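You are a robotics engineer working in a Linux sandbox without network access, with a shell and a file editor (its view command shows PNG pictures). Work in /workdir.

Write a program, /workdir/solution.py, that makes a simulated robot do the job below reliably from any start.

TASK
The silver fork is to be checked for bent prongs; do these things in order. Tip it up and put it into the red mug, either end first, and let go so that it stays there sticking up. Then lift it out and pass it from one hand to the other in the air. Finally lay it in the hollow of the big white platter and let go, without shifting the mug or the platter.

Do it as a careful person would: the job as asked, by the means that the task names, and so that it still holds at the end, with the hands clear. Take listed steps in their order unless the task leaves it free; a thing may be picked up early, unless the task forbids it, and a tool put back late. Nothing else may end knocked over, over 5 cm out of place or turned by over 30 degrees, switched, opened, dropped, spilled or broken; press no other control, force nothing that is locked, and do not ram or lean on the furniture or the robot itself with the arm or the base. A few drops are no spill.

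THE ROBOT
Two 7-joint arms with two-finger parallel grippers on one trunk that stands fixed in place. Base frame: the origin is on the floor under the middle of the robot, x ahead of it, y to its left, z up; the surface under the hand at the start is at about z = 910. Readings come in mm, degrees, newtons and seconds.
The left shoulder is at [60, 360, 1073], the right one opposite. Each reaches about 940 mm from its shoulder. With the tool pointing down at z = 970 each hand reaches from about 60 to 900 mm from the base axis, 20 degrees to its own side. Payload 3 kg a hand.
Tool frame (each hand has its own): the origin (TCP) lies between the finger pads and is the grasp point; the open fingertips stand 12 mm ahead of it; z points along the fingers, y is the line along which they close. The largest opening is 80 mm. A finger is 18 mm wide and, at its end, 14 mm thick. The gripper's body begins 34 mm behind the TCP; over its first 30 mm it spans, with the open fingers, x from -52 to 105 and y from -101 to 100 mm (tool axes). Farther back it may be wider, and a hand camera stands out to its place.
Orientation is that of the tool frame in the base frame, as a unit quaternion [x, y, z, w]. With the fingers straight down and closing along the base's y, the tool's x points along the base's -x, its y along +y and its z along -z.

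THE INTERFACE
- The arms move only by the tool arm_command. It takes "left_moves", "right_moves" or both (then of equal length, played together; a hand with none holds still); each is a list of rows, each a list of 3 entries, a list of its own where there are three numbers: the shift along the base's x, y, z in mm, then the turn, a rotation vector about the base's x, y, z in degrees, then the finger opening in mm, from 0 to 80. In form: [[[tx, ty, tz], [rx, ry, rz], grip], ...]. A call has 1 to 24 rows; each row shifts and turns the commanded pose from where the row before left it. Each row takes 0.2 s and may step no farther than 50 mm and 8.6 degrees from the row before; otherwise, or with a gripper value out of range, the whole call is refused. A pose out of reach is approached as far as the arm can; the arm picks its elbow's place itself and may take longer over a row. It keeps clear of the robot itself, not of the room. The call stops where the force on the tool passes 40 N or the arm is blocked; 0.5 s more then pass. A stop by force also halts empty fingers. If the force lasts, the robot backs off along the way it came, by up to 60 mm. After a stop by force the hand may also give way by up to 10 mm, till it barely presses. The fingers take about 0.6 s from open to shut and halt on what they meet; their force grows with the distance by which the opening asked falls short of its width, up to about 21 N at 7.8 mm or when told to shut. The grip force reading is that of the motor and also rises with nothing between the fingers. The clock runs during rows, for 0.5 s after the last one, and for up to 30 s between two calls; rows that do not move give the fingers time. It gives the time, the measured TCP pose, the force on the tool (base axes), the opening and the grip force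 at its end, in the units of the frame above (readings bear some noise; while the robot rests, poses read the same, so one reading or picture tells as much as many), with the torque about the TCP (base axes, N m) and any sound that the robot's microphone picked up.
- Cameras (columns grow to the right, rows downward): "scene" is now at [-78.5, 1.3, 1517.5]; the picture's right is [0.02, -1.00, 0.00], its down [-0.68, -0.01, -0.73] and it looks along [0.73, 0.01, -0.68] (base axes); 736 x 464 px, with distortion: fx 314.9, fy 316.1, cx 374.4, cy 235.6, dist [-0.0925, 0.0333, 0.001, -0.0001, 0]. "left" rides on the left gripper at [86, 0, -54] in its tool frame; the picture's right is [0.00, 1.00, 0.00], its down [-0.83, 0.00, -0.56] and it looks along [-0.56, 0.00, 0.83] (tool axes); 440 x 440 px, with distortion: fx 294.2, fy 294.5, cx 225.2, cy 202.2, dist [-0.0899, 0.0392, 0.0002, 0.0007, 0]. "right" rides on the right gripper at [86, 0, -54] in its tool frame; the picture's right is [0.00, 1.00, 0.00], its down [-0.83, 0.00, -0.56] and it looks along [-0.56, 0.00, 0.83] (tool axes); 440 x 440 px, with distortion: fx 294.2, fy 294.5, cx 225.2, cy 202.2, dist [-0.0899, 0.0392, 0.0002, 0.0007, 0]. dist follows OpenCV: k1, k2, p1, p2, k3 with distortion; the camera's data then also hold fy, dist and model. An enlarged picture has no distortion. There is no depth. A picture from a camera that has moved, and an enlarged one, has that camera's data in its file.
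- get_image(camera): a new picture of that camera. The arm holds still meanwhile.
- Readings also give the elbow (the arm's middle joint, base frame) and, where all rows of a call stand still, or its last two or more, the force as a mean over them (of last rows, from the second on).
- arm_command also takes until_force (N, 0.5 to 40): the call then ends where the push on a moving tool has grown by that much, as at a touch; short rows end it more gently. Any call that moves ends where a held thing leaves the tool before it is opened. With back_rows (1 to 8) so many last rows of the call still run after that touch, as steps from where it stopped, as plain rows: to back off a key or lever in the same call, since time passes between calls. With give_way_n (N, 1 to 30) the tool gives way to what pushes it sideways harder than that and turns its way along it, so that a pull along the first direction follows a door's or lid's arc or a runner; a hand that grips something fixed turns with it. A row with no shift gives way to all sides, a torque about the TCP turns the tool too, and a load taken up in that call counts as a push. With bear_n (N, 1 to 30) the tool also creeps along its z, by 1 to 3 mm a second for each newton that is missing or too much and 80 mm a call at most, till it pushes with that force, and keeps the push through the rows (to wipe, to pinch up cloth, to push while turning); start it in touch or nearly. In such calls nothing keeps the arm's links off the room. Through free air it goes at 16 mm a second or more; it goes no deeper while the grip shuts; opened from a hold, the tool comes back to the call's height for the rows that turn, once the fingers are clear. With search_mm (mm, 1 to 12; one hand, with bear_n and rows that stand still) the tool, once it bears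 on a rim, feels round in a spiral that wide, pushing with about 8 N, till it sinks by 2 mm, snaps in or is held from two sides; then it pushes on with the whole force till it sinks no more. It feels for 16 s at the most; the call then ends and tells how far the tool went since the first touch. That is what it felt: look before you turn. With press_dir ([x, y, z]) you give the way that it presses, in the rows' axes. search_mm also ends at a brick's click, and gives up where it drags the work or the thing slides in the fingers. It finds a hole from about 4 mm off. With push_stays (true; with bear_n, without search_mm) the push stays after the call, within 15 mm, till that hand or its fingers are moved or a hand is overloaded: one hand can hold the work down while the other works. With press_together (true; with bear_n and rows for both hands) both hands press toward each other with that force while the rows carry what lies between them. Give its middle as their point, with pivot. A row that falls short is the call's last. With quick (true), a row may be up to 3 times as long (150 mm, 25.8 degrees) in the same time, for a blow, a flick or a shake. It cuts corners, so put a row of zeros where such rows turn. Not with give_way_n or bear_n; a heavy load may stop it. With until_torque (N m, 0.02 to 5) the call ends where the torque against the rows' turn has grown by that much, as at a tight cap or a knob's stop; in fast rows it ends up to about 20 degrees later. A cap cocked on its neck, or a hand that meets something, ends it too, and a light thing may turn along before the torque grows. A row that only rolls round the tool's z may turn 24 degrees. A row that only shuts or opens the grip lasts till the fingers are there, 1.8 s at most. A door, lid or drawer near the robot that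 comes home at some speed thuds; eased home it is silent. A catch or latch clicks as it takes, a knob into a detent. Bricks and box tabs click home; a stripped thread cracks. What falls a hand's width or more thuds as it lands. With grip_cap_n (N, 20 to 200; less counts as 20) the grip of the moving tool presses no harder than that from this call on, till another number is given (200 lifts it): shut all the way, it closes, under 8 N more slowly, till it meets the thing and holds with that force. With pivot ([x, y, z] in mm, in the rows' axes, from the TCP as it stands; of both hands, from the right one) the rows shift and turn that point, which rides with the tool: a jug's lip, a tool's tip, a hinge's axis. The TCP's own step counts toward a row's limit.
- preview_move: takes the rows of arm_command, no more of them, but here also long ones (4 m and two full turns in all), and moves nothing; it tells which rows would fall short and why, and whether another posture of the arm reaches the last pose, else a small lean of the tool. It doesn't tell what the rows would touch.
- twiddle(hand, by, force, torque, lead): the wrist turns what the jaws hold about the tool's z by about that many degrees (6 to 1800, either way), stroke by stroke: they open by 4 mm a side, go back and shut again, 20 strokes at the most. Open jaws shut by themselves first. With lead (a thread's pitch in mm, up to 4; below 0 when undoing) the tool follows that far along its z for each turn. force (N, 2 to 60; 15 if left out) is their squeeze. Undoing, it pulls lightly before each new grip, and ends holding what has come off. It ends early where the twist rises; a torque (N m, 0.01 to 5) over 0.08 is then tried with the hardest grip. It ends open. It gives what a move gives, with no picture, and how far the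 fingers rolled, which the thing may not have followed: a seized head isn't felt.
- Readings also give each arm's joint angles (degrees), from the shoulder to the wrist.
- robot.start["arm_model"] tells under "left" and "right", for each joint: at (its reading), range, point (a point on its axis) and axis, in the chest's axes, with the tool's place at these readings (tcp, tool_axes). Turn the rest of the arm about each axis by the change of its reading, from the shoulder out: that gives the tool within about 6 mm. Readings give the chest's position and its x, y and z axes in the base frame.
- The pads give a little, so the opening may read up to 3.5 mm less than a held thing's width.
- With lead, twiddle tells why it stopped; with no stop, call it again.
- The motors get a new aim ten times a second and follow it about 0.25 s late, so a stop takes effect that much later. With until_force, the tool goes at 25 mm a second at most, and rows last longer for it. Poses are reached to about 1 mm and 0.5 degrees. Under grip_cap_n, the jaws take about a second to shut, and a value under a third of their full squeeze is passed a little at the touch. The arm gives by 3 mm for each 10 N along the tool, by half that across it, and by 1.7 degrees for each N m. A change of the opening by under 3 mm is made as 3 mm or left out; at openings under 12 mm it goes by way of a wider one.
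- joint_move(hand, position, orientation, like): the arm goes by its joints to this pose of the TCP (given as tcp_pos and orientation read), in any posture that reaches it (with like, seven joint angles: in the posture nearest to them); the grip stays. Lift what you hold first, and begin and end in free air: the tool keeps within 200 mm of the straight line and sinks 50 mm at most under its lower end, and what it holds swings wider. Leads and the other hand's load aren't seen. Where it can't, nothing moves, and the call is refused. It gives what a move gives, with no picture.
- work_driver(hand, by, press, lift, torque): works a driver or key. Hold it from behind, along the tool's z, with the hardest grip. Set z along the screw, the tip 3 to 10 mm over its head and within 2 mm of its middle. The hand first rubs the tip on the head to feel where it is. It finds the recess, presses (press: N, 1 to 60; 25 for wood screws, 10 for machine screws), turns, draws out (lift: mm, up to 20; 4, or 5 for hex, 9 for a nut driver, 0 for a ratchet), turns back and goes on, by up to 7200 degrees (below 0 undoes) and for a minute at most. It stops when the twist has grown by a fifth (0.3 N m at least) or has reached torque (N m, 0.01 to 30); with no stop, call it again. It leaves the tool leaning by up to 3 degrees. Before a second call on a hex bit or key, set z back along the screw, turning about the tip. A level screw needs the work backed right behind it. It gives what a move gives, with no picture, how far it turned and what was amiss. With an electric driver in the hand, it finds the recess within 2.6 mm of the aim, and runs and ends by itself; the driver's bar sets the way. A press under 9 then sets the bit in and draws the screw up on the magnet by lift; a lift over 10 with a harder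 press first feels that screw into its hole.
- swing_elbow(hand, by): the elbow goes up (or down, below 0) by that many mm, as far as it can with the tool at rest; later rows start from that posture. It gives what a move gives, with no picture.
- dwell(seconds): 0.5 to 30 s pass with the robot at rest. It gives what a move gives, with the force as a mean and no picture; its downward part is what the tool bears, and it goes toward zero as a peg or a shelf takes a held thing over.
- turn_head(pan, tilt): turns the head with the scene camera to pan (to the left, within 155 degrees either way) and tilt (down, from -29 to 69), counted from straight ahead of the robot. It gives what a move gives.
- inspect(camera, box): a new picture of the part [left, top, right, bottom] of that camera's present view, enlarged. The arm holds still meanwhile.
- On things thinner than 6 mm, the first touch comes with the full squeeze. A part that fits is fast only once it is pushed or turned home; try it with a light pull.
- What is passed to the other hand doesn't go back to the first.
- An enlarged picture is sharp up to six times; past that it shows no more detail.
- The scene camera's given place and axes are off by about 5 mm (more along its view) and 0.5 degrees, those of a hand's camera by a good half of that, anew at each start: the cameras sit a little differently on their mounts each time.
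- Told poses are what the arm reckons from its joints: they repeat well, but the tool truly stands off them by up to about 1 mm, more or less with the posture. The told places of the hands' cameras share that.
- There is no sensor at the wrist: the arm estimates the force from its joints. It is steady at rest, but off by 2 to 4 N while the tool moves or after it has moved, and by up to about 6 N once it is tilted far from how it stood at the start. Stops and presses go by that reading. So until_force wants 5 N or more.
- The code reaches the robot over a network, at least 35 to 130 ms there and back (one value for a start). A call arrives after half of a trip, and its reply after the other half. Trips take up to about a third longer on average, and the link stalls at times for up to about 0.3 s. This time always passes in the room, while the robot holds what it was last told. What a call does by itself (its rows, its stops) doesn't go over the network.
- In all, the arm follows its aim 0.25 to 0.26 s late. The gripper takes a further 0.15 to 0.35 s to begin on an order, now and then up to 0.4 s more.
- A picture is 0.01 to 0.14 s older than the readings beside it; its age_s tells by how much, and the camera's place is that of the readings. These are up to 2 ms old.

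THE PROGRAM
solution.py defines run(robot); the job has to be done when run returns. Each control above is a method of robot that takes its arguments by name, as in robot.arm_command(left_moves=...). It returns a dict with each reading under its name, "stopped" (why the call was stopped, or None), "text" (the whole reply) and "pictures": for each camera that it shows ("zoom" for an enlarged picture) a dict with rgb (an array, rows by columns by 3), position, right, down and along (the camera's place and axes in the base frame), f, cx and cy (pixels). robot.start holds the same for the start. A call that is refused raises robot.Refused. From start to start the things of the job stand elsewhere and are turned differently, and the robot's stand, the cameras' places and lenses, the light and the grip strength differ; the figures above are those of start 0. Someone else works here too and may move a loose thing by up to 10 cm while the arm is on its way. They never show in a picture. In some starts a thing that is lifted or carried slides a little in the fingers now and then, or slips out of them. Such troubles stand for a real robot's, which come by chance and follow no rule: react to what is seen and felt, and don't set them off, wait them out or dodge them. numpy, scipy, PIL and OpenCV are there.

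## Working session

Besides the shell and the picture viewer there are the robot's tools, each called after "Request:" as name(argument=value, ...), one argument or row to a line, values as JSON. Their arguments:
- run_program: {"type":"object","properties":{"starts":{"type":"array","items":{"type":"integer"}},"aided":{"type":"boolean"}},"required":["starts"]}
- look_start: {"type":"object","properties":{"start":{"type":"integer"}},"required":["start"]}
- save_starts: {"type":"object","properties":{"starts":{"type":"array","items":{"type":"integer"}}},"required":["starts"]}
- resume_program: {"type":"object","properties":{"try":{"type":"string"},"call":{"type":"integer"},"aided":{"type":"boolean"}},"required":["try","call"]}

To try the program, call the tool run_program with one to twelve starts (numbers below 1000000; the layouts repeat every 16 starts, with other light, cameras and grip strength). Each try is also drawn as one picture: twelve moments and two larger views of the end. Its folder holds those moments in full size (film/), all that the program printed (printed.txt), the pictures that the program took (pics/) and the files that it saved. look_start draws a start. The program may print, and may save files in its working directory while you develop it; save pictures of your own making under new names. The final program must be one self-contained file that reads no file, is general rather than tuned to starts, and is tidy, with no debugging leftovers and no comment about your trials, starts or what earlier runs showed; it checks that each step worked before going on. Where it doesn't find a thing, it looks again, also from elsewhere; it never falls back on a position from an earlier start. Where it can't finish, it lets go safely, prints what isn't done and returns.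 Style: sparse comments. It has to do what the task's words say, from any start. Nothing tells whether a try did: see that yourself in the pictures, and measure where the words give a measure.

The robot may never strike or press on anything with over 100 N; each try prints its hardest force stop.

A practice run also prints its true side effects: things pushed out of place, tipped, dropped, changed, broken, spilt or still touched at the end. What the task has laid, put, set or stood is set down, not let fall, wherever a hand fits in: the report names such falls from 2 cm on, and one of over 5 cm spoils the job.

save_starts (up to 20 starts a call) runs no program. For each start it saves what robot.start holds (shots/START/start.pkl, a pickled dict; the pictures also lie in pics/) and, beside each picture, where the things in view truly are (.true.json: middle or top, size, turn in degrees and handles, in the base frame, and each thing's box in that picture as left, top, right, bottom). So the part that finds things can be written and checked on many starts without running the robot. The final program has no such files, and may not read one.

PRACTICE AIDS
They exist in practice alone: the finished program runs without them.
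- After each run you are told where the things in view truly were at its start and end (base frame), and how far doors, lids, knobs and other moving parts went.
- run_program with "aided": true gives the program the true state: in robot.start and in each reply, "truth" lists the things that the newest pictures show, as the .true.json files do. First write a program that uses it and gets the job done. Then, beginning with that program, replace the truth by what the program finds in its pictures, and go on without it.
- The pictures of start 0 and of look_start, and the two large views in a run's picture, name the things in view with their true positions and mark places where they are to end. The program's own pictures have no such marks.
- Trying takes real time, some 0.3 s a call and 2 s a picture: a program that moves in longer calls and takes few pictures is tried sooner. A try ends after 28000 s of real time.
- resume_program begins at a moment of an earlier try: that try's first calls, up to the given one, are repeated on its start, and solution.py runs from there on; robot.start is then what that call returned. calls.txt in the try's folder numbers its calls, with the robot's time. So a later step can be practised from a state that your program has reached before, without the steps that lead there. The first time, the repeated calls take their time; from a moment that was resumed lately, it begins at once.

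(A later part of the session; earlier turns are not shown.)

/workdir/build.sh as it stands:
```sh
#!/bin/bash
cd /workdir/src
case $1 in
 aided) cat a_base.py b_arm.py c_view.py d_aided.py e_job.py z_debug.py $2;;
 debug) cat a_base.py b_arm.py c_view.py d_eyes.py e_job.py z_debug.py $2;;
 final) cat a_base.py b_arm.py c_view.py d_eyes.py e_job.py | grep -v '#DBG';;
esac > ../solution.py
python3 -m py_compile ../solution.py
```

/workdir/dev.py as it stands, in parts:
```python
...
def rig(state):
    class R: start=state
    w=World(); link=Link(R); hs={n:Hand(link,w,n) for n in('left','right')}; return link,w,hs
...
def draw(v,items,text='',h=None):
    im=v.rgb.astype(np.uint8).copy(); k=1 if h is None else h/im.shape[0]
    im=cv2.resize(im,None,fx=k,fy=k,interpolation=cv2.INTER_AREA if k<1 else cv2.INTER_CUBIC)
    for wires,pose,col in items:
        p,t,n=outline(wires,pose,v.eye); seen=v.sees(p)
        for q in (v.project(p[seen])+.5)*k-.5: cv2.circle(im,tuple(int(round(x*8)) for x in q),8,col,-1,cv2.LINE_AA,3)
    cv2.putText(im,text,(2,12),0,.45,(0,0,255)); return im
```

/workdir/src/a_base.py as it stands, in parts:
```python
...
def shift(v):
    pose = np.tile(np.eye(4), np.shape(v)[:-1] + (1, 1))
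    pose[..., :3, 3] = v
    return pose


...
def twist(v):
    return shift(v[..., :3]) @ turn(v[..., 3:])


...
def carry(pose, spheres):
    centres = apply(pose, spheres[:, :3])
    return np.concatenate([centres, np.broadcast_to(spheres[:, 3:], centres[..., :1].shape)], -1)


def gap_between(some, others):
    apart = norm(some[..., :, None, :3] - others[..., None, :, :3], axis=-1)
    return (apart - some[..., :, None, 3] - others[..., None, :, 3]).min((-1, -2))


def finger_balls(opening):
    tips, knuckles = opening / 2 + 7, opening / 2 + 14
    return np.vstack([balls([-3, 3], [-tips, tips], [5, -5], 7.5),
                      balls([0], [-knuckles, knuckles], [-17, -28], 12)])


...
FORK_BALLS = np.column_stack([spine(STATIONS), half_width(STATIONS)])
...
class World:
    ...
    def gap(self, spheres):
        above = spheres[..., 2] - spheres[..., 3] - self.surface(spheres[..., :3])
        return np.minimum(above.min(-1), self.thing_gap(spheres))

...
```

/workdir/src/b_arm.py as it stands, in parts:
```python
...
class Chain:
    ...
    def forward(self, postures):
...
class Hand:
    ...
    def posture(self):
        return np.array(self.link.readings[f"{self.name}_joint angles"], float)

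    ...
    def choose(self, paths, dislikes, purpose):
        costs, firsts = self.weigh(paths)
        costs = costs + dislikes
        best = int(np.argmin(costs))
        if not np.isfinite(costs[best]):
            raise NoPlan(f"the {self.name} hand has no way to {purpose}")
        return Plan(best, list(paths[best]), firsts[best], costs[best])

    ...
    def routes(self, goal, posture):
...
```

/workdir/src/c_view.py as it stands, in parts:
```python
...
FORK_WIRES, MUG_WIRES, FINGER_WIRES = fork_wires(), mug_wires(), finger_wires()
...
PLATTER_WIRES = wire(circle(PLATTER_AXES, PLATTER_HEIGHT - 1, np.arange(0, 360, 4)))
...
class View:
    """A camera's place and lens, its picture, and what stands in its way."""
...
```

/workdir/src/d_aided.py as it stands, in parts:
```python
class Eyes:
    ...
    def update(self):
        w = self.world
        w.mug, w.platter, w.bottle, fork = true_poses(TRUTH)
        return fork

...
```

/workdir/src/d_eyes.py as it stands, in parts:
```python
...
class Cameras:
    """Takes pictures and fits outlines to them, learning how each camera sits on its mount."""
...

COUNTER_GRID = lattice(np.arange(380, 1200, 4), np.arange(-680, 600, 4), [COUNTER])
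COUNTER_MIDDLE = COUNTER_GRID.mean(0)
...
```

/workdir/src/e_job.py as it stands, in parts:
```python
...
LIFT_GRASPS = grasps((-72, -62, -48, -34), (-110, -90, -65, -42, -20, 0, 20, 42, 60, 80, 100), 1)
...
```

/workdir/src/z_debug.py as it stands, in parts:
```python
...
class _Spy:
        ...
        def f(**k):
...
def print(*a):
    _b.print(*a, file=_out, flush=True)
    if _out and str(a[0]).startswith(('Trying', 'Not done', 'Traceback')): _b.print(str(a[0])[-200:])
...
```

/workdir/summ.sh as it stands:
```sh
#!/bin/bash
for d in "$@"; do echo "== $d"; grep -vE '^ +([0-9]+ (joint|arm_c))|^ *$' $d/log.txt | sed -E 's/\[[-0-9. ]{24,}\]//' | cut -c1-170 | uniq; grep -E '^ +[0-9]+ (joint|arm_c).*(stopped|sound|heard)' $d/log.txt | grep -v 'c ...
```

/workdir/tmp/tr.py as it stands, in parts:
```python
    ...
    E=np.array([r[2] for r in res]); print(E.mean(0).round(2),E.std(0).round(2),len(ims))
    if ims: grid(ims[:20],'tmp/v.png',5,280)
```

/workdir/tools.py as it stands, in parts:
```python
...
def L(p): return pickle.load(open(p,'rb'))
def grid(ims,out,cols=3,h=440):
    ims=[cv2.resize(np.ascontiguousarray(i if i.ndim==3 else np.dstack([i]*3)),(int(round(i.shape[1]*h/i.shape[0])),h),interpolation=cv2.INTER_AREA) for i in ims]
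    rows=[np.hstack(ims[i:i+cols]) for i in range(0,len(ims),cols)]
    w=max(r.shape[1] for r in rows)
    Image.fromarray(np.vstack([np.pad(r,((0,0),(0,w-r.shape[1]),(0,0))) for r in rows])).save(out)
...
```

Request:
run_program(
  starts=[9],
  aided=true,
)

```text
start 9: the program ran to its end; ended at 29 s after 38 calls; force stops 0; side effects: none; picture: runs/011_start9/film.png
truly, at the start (base frame, mm): fork middle [545.0, -169.0, 921.0], turned -87.0 degrees; mug top [719.0, -68.0, 917.0], turned -145.0 degrees; serving platter middle [689.0, 173.0, 924.0], turned 176.0 degrees; mug middle [704.0, -78.0, 957.0], turned -145.0 degrees; tea towel middle [778.0, -443.0, 913.0], its own corners [[611.0, -329.0, 911.0], [613.0, -334.0, 913.0], [620.0, -333.0, 914.0], [624.0, -333.0, 916.0]], 27% lying open
truly, at the end (base frame, mm): fork middle [545.0, -169.0, 921.0], turned -87.0 degrees; mug top [719.0, -68.0, 917.0], turned -145.0 degrees; serving platter middle [689.0, 173.0, 924.0], turned 176.0 degrees; mug middle [704.0, -78.0, 957.0], turned -145.0 degrees; tea towel middle [778.0, -443.0, 913.0], its own corners [[611.0, -329.0, 911.0], [613.0, -334.0, 913.0], [620.0, -333.0, 914.0], [624.0, -333.0, 916.0]], 27% lying open
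_closing(bright.reshape(-1, len(COUNTER_YS)), iterations=3)
                                                           ^^^^^^^^^^
NameError: name 'COUNTER_YS' is not defined. Did you mean: 'COUNTER'?
```

```bash
cd /workdir && ./summ.sh runs/011*
```

```text
== runs/011_start9
   fit None None  OK 0.73 [ 633.  207. 1257.] -180  
   fit None None  OK 0.72 [ 488. -286. 1206.] 180  
   fit 1 mug  OK 0.74 [720. -68. 910.] 0 err [-1, 0, 0, 0, 0, 145] 
   fit 2 platter  OK 0.73 [688. 174. 910.] 176 err [1, -1, 0, 0, 0, 0] 
   rough [([544, -169, 909], 71), ([543, -169, 909], 71), ([466, -112, 908], 49), ([1088, 15, 924], 40), ([1089, -36, 923], 39), ([682, -66, 995], 17)]
   fit 3 fork  OK 0.77 [ 544. -169.  909.] -87 err [0, -1, -1, 2, 0, 0] 
Traceback (most recent call last):
  File "solution.py", line 1476, in run
    try: _run(_Spy(robot))
         ~~~~^^^^^^^^^^^^^
  File "solution.py", line 1387, in run
    job.step()
    ~~~~~~~~^^
  File "solution.py", line 1337, in step
    return self.survey()
           ~~~~~~~~~~~^^
  File "solution.py", line 1095, in survey
    self.eyes.find_room()
    ~~~~~~~~~~~~~~~~~~~^^
  File "solution.py", line 962, in find_room
    self.world.spots = open_spots(views[:-2] or views)
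                       ~~~~~~~~~~^^^^^^^^^^^^^^^^^^^^^
  File "solution.py", line 924, in open_spots
    bright = ndimage.binary_closing(bright.reshape(-1, len(COUNTER_YS)), iterations=3)
                                                           ^^^^^^^^^^
NameError: name 'COUNTER_YS' is not defined. Did you mean: 'COUNTER'?
cpu 22 pics 38
```

```bash
cd /workdir && sed -i 's/^COUNTER_GRID = lattice(np.arange(380, 1200, 4), np.arange(-680, 600, 4), \[COUNTER\])/COUNTER_XS, COUNTER_YS = np.arange(380, 1200, 4), np.arange(-680, 600, 4)\nCOUNTER_GRID = lattice(COUNTER_XS, COUNTER_YS, [COUNTER])/' src/d_eyes.py && ./build.sh debug; python3 -m pyflakes solution.py 2>&1 | head; wc -l src/*.py
```

```text
python3.13: No module named pyflakes
  204 src/a_base.py
  342 src/b_arm.py
  156 src/c_view.py
   65 src/d_aided.py
  340 src/d_eyes.py
  353 src/e_job.py
   52 src/explib.py
   85 src/z_debug.py
 1597 total
```

Request:
run_program(
  starts=[9,3,0],
  aided=true,
)

```text
start 9: the program ran to its end; ended at 207 s after 220 calls; force stops 0; side effects: none; picture: runs/012_start9/film.png
truly, at the start (base frame, mm): fork middle [545.0, -169.0, 921.0], turned -87.0 degrees; mug top [719.0, -68.0, 917.0], turned -145.0 degrees; serving platter middle [689.0, 173.0, 924.0], turned 176.0 degrees; mug middle [704.0, -78.0, 957.0], turned -145.0 degrees; tea towel middle [778.0, -443.0, 913.0], its own corners [[611.0, -329.0, 911.0], [613.0, -334.0, 913.0], [620.0, -333.0, 914.0], [624.0, -333.0, 916.0]], 27% lying open
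truly, at the end (base frame, mm): fork middle [541.0, 236.0, 941.0], turned -50.0 degrees; mug top [719.0, -68.0, 917.0], turned -145.0 degrees; serving platter middle [689.0, 173.0, 924.0], turned 176.0 degrees; mug middle [704.0, -78.0, 957.0], turned -145.0 degrees; tea towel middle [778.0, -443.0, 913.0], its own corners [[611.0, -329.0, 911.0], [613.0, -334.0, 913.0], [620.0, -333.0, 914.0], [624.0, -333.0, 916.0]], 27% lying open
truly, parts that move: top sink unit drawer slides from 0 (shut) to 475 (open) mm: 0 at the start, 0 to 0 on the way, 0 at the end; second sink unit drawer slides from 0 (shut) to 475 (open) mm: 0 at the start, 0 to 0 on the way, 0 at the end
Trying again: the left hand has no way to lay the fork aside.
Trying again: the left hand has no way to lay the fork aside.
Trying again: the left hand has no way to lay the fork aside.
Trying again: the left hand has no way to lay the fork aside.
Trying again: the left hand has no way to lay the fork aside.
Trying again: the left hand has no way to lay the fork aside.
Trying again: the left hand has no way to lay the fork aside.
Trying again: the left hand has no way to lay the fork aside.
Not done:

start 3: the program ran to its end; ended at 176 s after 167 calls; force stops 0; side effects: none; picture: runs/012_start3/film.png
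truly, at the start (base frame, mm): fork middle [712.0, -149.0, 921.0], turned -93.0 degrees; mug top [952.0, -97.0, 917.0], turned 104.0 degrees; serving platter middle [742.0, 151.0, 924.0], turned 176.0 degrees; tea towel middle [878.0, -393.0, 913.0], its own corners [[711.0, -279.0, 911.0], [713.0, -284.0, 913.0], [720.0, -283.0, 914.0], [724.0, -283.0, 916.0]], 27% lying open
truly, at the end (base frame, mm): fork middle [742.0, 150.0, 927.0], turned 175.0 degrees; mug top [952.0, -97.0, 917.0], turned 104.0 degrees; serving platter middle [742.0, 150.0, 924.0], turned 175.0 degrees
truly, parts that move: top sink unit drawer slides from 0 (shut) to 475 (open) mm: 0 at the start, 0 to 0 on the way, 0 at the end; second sink unit drawer slides from 0 (shut) to 475 (open) mm: 0 at the start, 0 to 0 on the way, 0 at the end

start 0: the program ran to its end; ended at 223 s after 223 calls; force stops 0; side effects: none; picture: runs/012_start0/film.png
truly, at the start (base frame, mm): fork middle [866.0, -143.0, 921.0], turned -8.0 degrees; mug top [735.0, -7.0, 917.0], turned -61.0 degrees; serving platter middle [820.0, 186.0, 924.0], turned 0.0 degrees; mug middle [744.0, -23.0, 957.0], turned -61.0 degrees; tea towel middle [828.0, -443.0, 913.0], its own corners [[661.0, -329.0, 911.0], [663.0, -334.0, 913.0], [670.0, -333.0, 914.0], [674.0, -333.0, 916.0]], 27% lying open; top sink unit drawer middle [774.0, -302.0, 786.0], slid to 0.0 (shut 0.0, open 475.0)
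truly, at the end (base frame, mm): fork middle [819.0, 187.0, 927.0], turned -1.0 degrees; mug top [735.0, -7.0, 917.0], turned -62.0 degrees; serving platter middle [820.0, 186.0, 924.0], turned 0.0 degrees
truly, parts that move: top sink unit drawer slides from 0 (shut) to 475 (open) mm: 0 at the start, 0 to 0 on the way, 0 at the end; second sink unit drawer slides from 0 (shut) to 475 (open) mm: 0 at the start, 0 to 0 on the way, 0 at the end; tap lever turns from 0 (shut) to 40 (open) degrees: 0 at the start, 0 to 0 on the way, 0 at the end; tap spout turns from 0 (shut) to 60 (open) degrees: 0 at the start, 0 to 0 on the way, 0 at the end
Trying again: the fork slipped out of the right hand.
Trying again: the fork is out of sight.
```

```bash
cd /workdir && ./summ.sh runs/012*9
```

```text
== runs/012_start9
   fit None None  OK 0.73 [ 633.  207. 1257.] -180  
   fit None None  OK 0.72 [ 488. -286. 1206.] 180  
   fit 1 mug  OK 0.73 [718. -67. 910.] 0 err [0, -1, 0, 0, 0, 145] 
   fit 2 platter  OK 0.73 [688. 174. 910.] 176 err [1, -1, 0, 0, 0, 0] 
   rough [([544, -169, 909], 72), ([468, 24, 907], 41), ([1086, 14, 924], 40), ([1085, -11, 924], 38), ([1087, -54, 924], 38), ([703, -80, 1001], 17)]
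   fit 3 fork  OK 0.77 [ 544. -169.  909.] -87 err [0, -1, -1, 1, 0, 0] 
PLAN right pick up the fork [-42, 55, 180] 0.73 
   fit 4 mug  OK 0.63 [718. -67. 910.] -145 err [1, -2, 0, 0, 0, 0] 
   fit 5 fork  OK 0.69 [ 545. -169.  909.] -87 err [0, 0, -1, 1, 0, 0] moved 2
   fit 6 mug  OK 0.63 [719. -67. 910.] -145 err [0, -1, 0, 0, 0, 0] 
   fit 7 fork  OK 0.67 [ 545. -170.  909.] -87 err [1, 0, -1, 0, 0, 0] moved 1
   fit 8 fork right OK 0.71 [ 544. -170. 1008.] -87 err [1, 0, -1, -1, 0, 0] moved 1
PLAN right stand the fork in the mug [120, 180, 24] 1.45 
   fit 9 mug  OK 0.68 [719. -68. 910.] -145 err [0, 0, 0, 0, 0, 0] 
   fit 10 fork right OK 0.67 [ 695.  -27. 1122.] -60 err [1, -1, -2, -4, 0, 0] moved 1
   fit 11 mug  OK 0.7 [719. -68. 910.] -145 err [0, 0, 0, 0, 0, 0] 
   fit 12 fork right OK 0.65 [ 696.  -29. 1094.] -60 err [1, -1, -1, -5, 0, 0] moved 1
   fit 13 mug  OK 0.67 [719. -68. 910.] -145 err [0, 0, 0, 0, 0, 0] 
   fit 14 fork  OK 0.72 [701. -34. 991.] -61 err [1, 0, -3, -1, 1, 0] moved 10
PLAN right lift the fork out [-62, -42, 180] 1.05 
PLAN left lift the fork out [-72, 0, 0] 0.75 
   fit 15 mug  OK 0.7 [720. -68. 910.] -145 err [-1, 0, 0, 0, 0, 0] 
   fit 16 fork  OK 0.73 [701. -34. 991.] -61 err [1, 0, -3, -2, 1, 0] moved 0
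   fit 17 mug  OK 0.7 [720. -68. 910.] -145 err [-1, 1, 0, 0, 0, 0] 
   fit 18 fork  OK 0.73 [701. -34. 990.] -61 err [1, 0, -3, -1, 1, 0] moved 0
   fit 19 fork left OK 0.65 [ 697.  -28. 1121.] -62 err [0, 0, -2, -3, 0, 0] moved 3
Trying again: the left hand has no way to lay the fork aside.
   fit 20 mug  OK 0.75 [719. -68. 910.] -145 err [0, 0, 0, 0, 0, 0] 
   fit 21 platter  OK 0.72 [689. 174. 910.] 176 err [0, -1, 0, 0, 0, 0] 
   fit 22 fork left OK 0.64 [ 511.  270. 1158.] -52 err [2, -1, -1, -4, 0, 0] moved 1
Trying again: the left hand has no way to lay the fork aside.
   fit 23 mug  OK 0.74 [719. -68. 910.] -145 err [0, 0, 0, 0, 0, 0] 
   fit 24 platter  OK 0.72 [689. 174. 910.] 176 err [0, -1, 0, 0, 0, 0] 
   fit 25 fork left OK 0.64 [ 510.  271. 1159.] -52 err [1, 0, -2, -3, 0, 0] moved 2
Trying again: the left hand has no way to lay the fork aside.
   fit 26 mug  OK 0.74 [719. -68. 910.] -145 err [0, 0, 0, 0, 0, 0] 
   fit 27 platter  OK 0.72 [689. 174. 910.] 176 err [0, -1, 0, 0, 0, 0] 
   fit 28 fork left OK 0.65 [ 510.  270. 1158.] -52 err [2, -1, -1, -8, 0, 0] moved 1
Trying again: the left hand has no way to lay the fork aside.
   fit 29 mug  OK 0.74 [719. -68. 910.] -145 err [0, 0, 0, 0, 0, 0] 
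   fit 30 platter  OK 0.72 [689. 174. 910.] 176 err [0, -1, 0, 0, 0, 0] 
   fit 31 fork left OK 0.65 [ 510.  270. 1158.] -52 err [2, -1, -1, -8, 0, 0] moved 0
Trying again: the left hand has no way to lay the fork aside.
   fit 32 mug  OK 0.75 [719. -68. 910.] -145 err [0, 0, 0, 0, 0, 0] 
   fit 33 platter  OK 0.72 [689. 174. 910.] 176 err [0, -1, 0, 0, 0, 0] 
   fit 34 fork left OK 0.65 [ 510.  270. 1158.] -52 err [2, -1, -1, -8, 0, 0] moved 0
Trying again: the left hand has no way to lay the fork aside.
   fit 35 mug  OK 0.74 [719. -68. 910.] -145 err [0, 0, 0, 0, 0, 0] 
   fit 36 platter  OK 0.72 [689. 174. 910.] 176 err [0, -1, 0, 0, 0, 0] 
   fit 37 fork left OK 0.65 [ 510.  270. 1158.] -52 err [2, -1, -1, -8, 0, 0] moved 0
Trying again: the left hand has no way to lay the fork aside.
   fit 38 mug  OK 0.74 [719. -68. 910.] -145 err [0, 0, 0, 0, 0, 0] 
   fit 39 platter  OK 0.73 [689. 174. 910.] 176 err [0, -1, 0, 0, 0, 0] 
   fit 40 fork left OK 0.64 [ 510.  270. 1158.] -52 err [2, -1, -1, -8, 0, 0] moved 0
Trying again: the left hand has no way to lay the fork aside.
Not done: passing it to the other hand, laying it in the platter
cpu 81 pics 175
```

```bash
cd /workdir && cat > tmp/a.py <<'E'
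from dev import *
exec(''.join(l for l in open('src/e_job.py') if '#DBG' not in l))
log=L('runs/012_start9/log.pkl'); F=L('runs/012_start9/fits.pkl'); f=[f for f in F if f['tag'].get('n')==14][-1]
link,w,hs=rig(log[f['upto']-1]['state']); h=hs['right']; h.other=hs['left']; w.mug,w.platter,w.fork=f['mug'],f['platter'],f['pose']
tool=w.fork@LIFT_GRASPS[-62,-42,180]; plan=h.choose([[tool@shift(-Z*85),tool]],0,'')
print((inv(w.fork)@h.pose).round(2),h.posture,plan.posture.round())
load=finger_balls(32); fk=carry(w.fork,FORK_BALLS)
for route in h.routes(plan.poses[0],plan.posture):
    postures = np.vstack([np.linspace(a, b, 16) for a, b in zip(route, route[1:])])
    tools = h.chain.forward(postures)[0]
    body = np.concatenate([h.chain.body(postures), carry(tools, load)], 1)
    print(len(route),[(g[0].round(),g.min().round(),g[-1].round()) for g in (w.gap(body),gap_between(body,fk),gap_between(body,h.other.body()))])
E
./py tmp/a.py | sed 's/np.float64//g' | head -14; ./summ.sh runs/012_start{0,3} | grep -vE 'fit.*OK 0.[6-9]' | cut -c1-200
```

```text
[[   0.84    0.01    0.54 -108.76]
 [  -0.     -1.      0.03   -3.88]
 [   0.54   -0.03   -0.84   66.74]
 [   0.      0.      0.      1.  ]] [  10.4   34.7   13.1   65.1   20.9   84.5 -100.4] [ 58.  51. -12.  57. -56. 100. -69.]
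2 [((101.0), (18.0), (110.0)), ((53.0), (-16.0), (52.0)), ((342.0), (27.0), (27.0))]
3 [((101.0), (32.0), (110.0)), ((53.0), (-5.0), (52.0)), ((342.0), (-3.0), (27.0))]
3 [((101.0), (37.0), (110.0)), ((53.0), (-5.0), (52.0)), ((342.0), (27.0), (27.0))]
4 [((101.0), (61.0), (110.0)), ((53.0), (-1.0), (52.0)), ((342.0), (-3.0), (27.0))]
3 [((101.0), (66.0), (110.0)), ((53.0), (2.0), (52.0)), ((342.0), (-13.0), (27.0))]
3 [((101.0), (55.0), (110.0)), ((53.0), (-10.0), (52.0)), ((342.0), (27.0), (27.0))]
4 [((101.0), (100.0), (110.0)), ((53.0), (25.0), (52.0)), ((342.0), (-13.0), (27.0))]
4 [((101.0), (87.0), (110.0)), ((53.0), (13.0), (52.0)), ((342.0), (-3.0), (27.0))]
3 [((101.0), (84.0), (110.0)), ((53.0), (14.0), (52.0)), ((342.0), (-21.0), (27.0))]
3 [((101.0), (73.0), (110.0)), ((53.0), (-7.0), (52.0)), ((342.0), (27.0), (27.0))]
== runs/012_start0
   rough [([865, -144, 909], 60), ([518, -37, 908], 42), ([1135, 108, 925], 38), ([1133, 91, 925], 37), ([1134, 21, 923], 37), ([737, 22, 999], 10)]
PLAN right pick up the fork [-42, 75, 0] 1.03 
   fit 5 fork  OK 0.56 [ 866. -144.  908.] -8 err [0, -1, -2, 0, 0, 0] moved 2
Trying again: the fork slipped out of the right hand.
   rough [([862, -144, 907], 58), ([1133, 23, 923], 38), ([1133, 107, 925], 37), ([1132, 24, 925], 36), ([1133, 41, 924], 36), ([727, 12, 1001], 12)]
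PLAN right pick up the fork [-42, 75, 0] 1.12 
PLAN right stand the fork in the mug [15, 180, 24] 2.48 
PLAN right lift the fork out [-72, 60, 0] 2.16 
   fit 26 fork right REJECT 0.36 [ 791.    6. 1111.] -167 err [-20, 1, -4, 2, -1, 0] moved 29
   fit 26 fork right REJECT 0.44 [ 783.    5. 1095.] -167 err [-2, 0, -1, -2, -2, 0] moved 35
Trying again: the fork is out of sight.
   fit 29 fork right REJECT 0.23 [ 536. -238. 1207.] 51 err [-29, 0, 19, 1, -21, 0] moved 19
   fit 29 fork right OK 0.55 [ 542. -229. 1173.] 52 err [-1, -2, -2, -4, 1, 0] moved 88
PASS [ 640. -160. 1088.] [-0.22  0.62 -0.76] 1.15 
PLAN left take the fork [-24, 90, 180] 0.52 
   fit 33 fork left OK 0.56 [ 641. -161. 1087.] 109 err [-1, 1, -2, 5, 1, 0] moved 1
PLAN left lay the fork in the platter [0, 0] 0.26 
cpu 87 pics 161
   51 arm_c right t 47.3 [824.4, -138.4, 977.4] F [-1.1, -0.9, -1.1] w 0.0 | fork [862.0, -144.0, 921.0] -8.0 0 stopped in row 6 (right hand): the held thing left the tool; the commanded pose is now t
== runs/012_start3
   rough [([710, -151, 910], 66), ([709, -151, 910], 65), ([1184, -51, 922], 39), ([1180, -59, 922], 39), ([1178, -26, 909], 37), ([958, -149, 991], 29)]
PLAN right pick up the fork [-42, 55, 180] 0.23 
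PLAN right stand the fork in the mug [225, 0, 12] 3.62 
PLAN right lift the fork out [-72, 0, 180] 1.0 
PASS [ 680.    0. 1058.] [-0.31  0.85 -0.42] 0.96 
PLAN left take the fork [-24, 90, 180] 0.55 
PLAN left lay the fork in the platter [0, 0] 0.17 
cpu 64 pics 117
```

```bash
cd /workdir && awk '/PLAN right lift/,/PLAN left take/' runs/012_start0/log.txt | sed -E 's/\[[-0-9, ]*\] F/F/' | cut -c1-150; cat > show.py <<'E'
from dev import *
run=sys.argv[1]; log=load(run); F=L(f'runs/{run}/fits.pkl'); ims=[]
link,w,hs=rig(log[0]['state'])
for n in map(int,sys.argv[2:]):
    fs=[f for f in F if f['tag'].get('n')==n]
    for i,e in enumerate(log):
        if e['tag'].get('n')==n:
            f=([f for f in fs if f['upto']>i] or fs[-1:])[0]; link.readings.update(e['state'])
            v=View(e['pic'],Cameras.NAMES.index(e['cam'])); v.pose=v.told@twist(f['errors'][v.camera]); v.mug=f['mug']; v.blockers=np.vstack([h.body() for h in hs.values()])
            W=dict(fork=FORK_WIRES,mug=MUG_WIRES,platter=PLATTER_WIRES)[e['tag']['name']]
            ims.append(draw(v,[(W[::2],f['pose'],(0,255,0))],f"{n} {e['cam']} {f['score']:.2f}",h=280))
grid(ims[:15],'tmp/v.png',5 if len(ims)>9 else 3,280)
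E
./py show.py 012_start0 25 26
```

```text
PLAN right lift the fork out [-72, 60, 0] 2.16 [  26.   28.    3.   81.  -13.   43. -157.]
   123 joint right t 135.1 [760.9, 0.7, 1128.8] F [-0.5, 1.5, 0.2] w 31.8 | fork [761.0, 0.0, 997.0] -167.0 60 
   fit 22 mug  OK 0.74 [735.  -7. 911.] -60 err [1, 0, 1, 0, 0, 2] 
   fit 23 fork  OK 0.69 [772.   2. 993.] -167 err [-2, 0, 0, 1, 0, 0] moved 3
   130 arm_c right t 139.5 [782.2, 5.2, 1094.2] F [-0.8, 0.4, 0.0] w 31.8 | fork [761.0, 0.0, 997.0] -167.0 60 
   fit 24 mug  OK 0.76 [735.  -8. 911.] -60 err [1, 0, 1, 0, 0, 2] 
   fit 25 fork  OK 0.62 [771.   2. 993.] -166 err [-2, 0, 0, 2, 0, 0] moved 1
   137 arm_c right t 144.7 [802.2, 9.0, 1058.0] F [-1.1, 0.6, -1.3] w 31.8 | fork [761.0, 0.0, 997.0] -167.0 60 
   138 arm_c right t 146.5 [802.1, 8.9, 1058.0] F [-1.2, 0.6, -1.3] w 10.9 | fork [761.0, 0.0, 997.0] -167.0 60 
   139 arm_c right t 149.7 [813.1, 11.3, 1183.8] F [0.1, 0.8, -0.4] w 11.0 | fork [771.0, 2.0, 1097.0] -167.0 71 
   fit 26 fork right REJECT 0.36 [ 791.    6. 1111.] -167 err [-20, 1, -4, 2, -1, 0] moved 29
   fit 26 fork right REJECT 0.44 [ 783.    5. 1095.] -167 err [-2, 0, -1, -2, -2, 0] moved 35
Trying again: the fork is out of sight.
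   146 joint right t 156.9 [692.9, -167.1, 1260.3] F [0.0, -0.3, -1.5] w 11.0 | fork [673.0, -95.0, 1198.0] 100.0 55 
   147 joint right t 159.2 [492.8, -292.0, 1225.2] F [-0.2, -0.6, -2.1] w 11.0 | fork [547.0, -223.0, 1185.0] 52.0 34 
   fit 27 mug  OK 0.78 [735.  -7. 910.] -60 err [0, 0, 0, 0, 0, 2] 
   fit 28 platter  OK 0.72 [819. 185. 910.] 0 err [-1, -1, 0, 0, 0, 0] 
   fit 29 fork right REJECT 0.23 [ 536. -238. 1207.] 51 err [-29, 0, 19, 1, -21, 0] moved 19
   fit 29 fork right OK 0.55 [ 542. -229. 1173.] 52 err [-1, -2, -2, -4, 1, 0] moved 88
PASS [ 640. -160. 1088.] [-0.22  0.62 -0.76] 1.15 [   8.   10.    3.   94.    9.   76. -104.]
   164 joint right t 170.8 [662.2, -219.9, 1159.1] F [-0.9, -1.6, -0.4] w 11.0 | fork [637.0, -151.0, 1095.0] 110.0 50 
   fit 30 fork right OK 0.61 [ 641. -161. 1087.] 110 err [-1, 0, -2, -3, 0, 0] moved 2
   168 arm_c left t 173.9 [492.6, 291.6, 1225.5] F [-0.9, 2.0, -1.1] w 32.1 | fork [637.0, -151.0, 1095.0] 109.0 50 
PLAN left take the fork [-24, 90, 180] 0.52 [ 33.  12.   8. 104.  48.  24. -67.]
```

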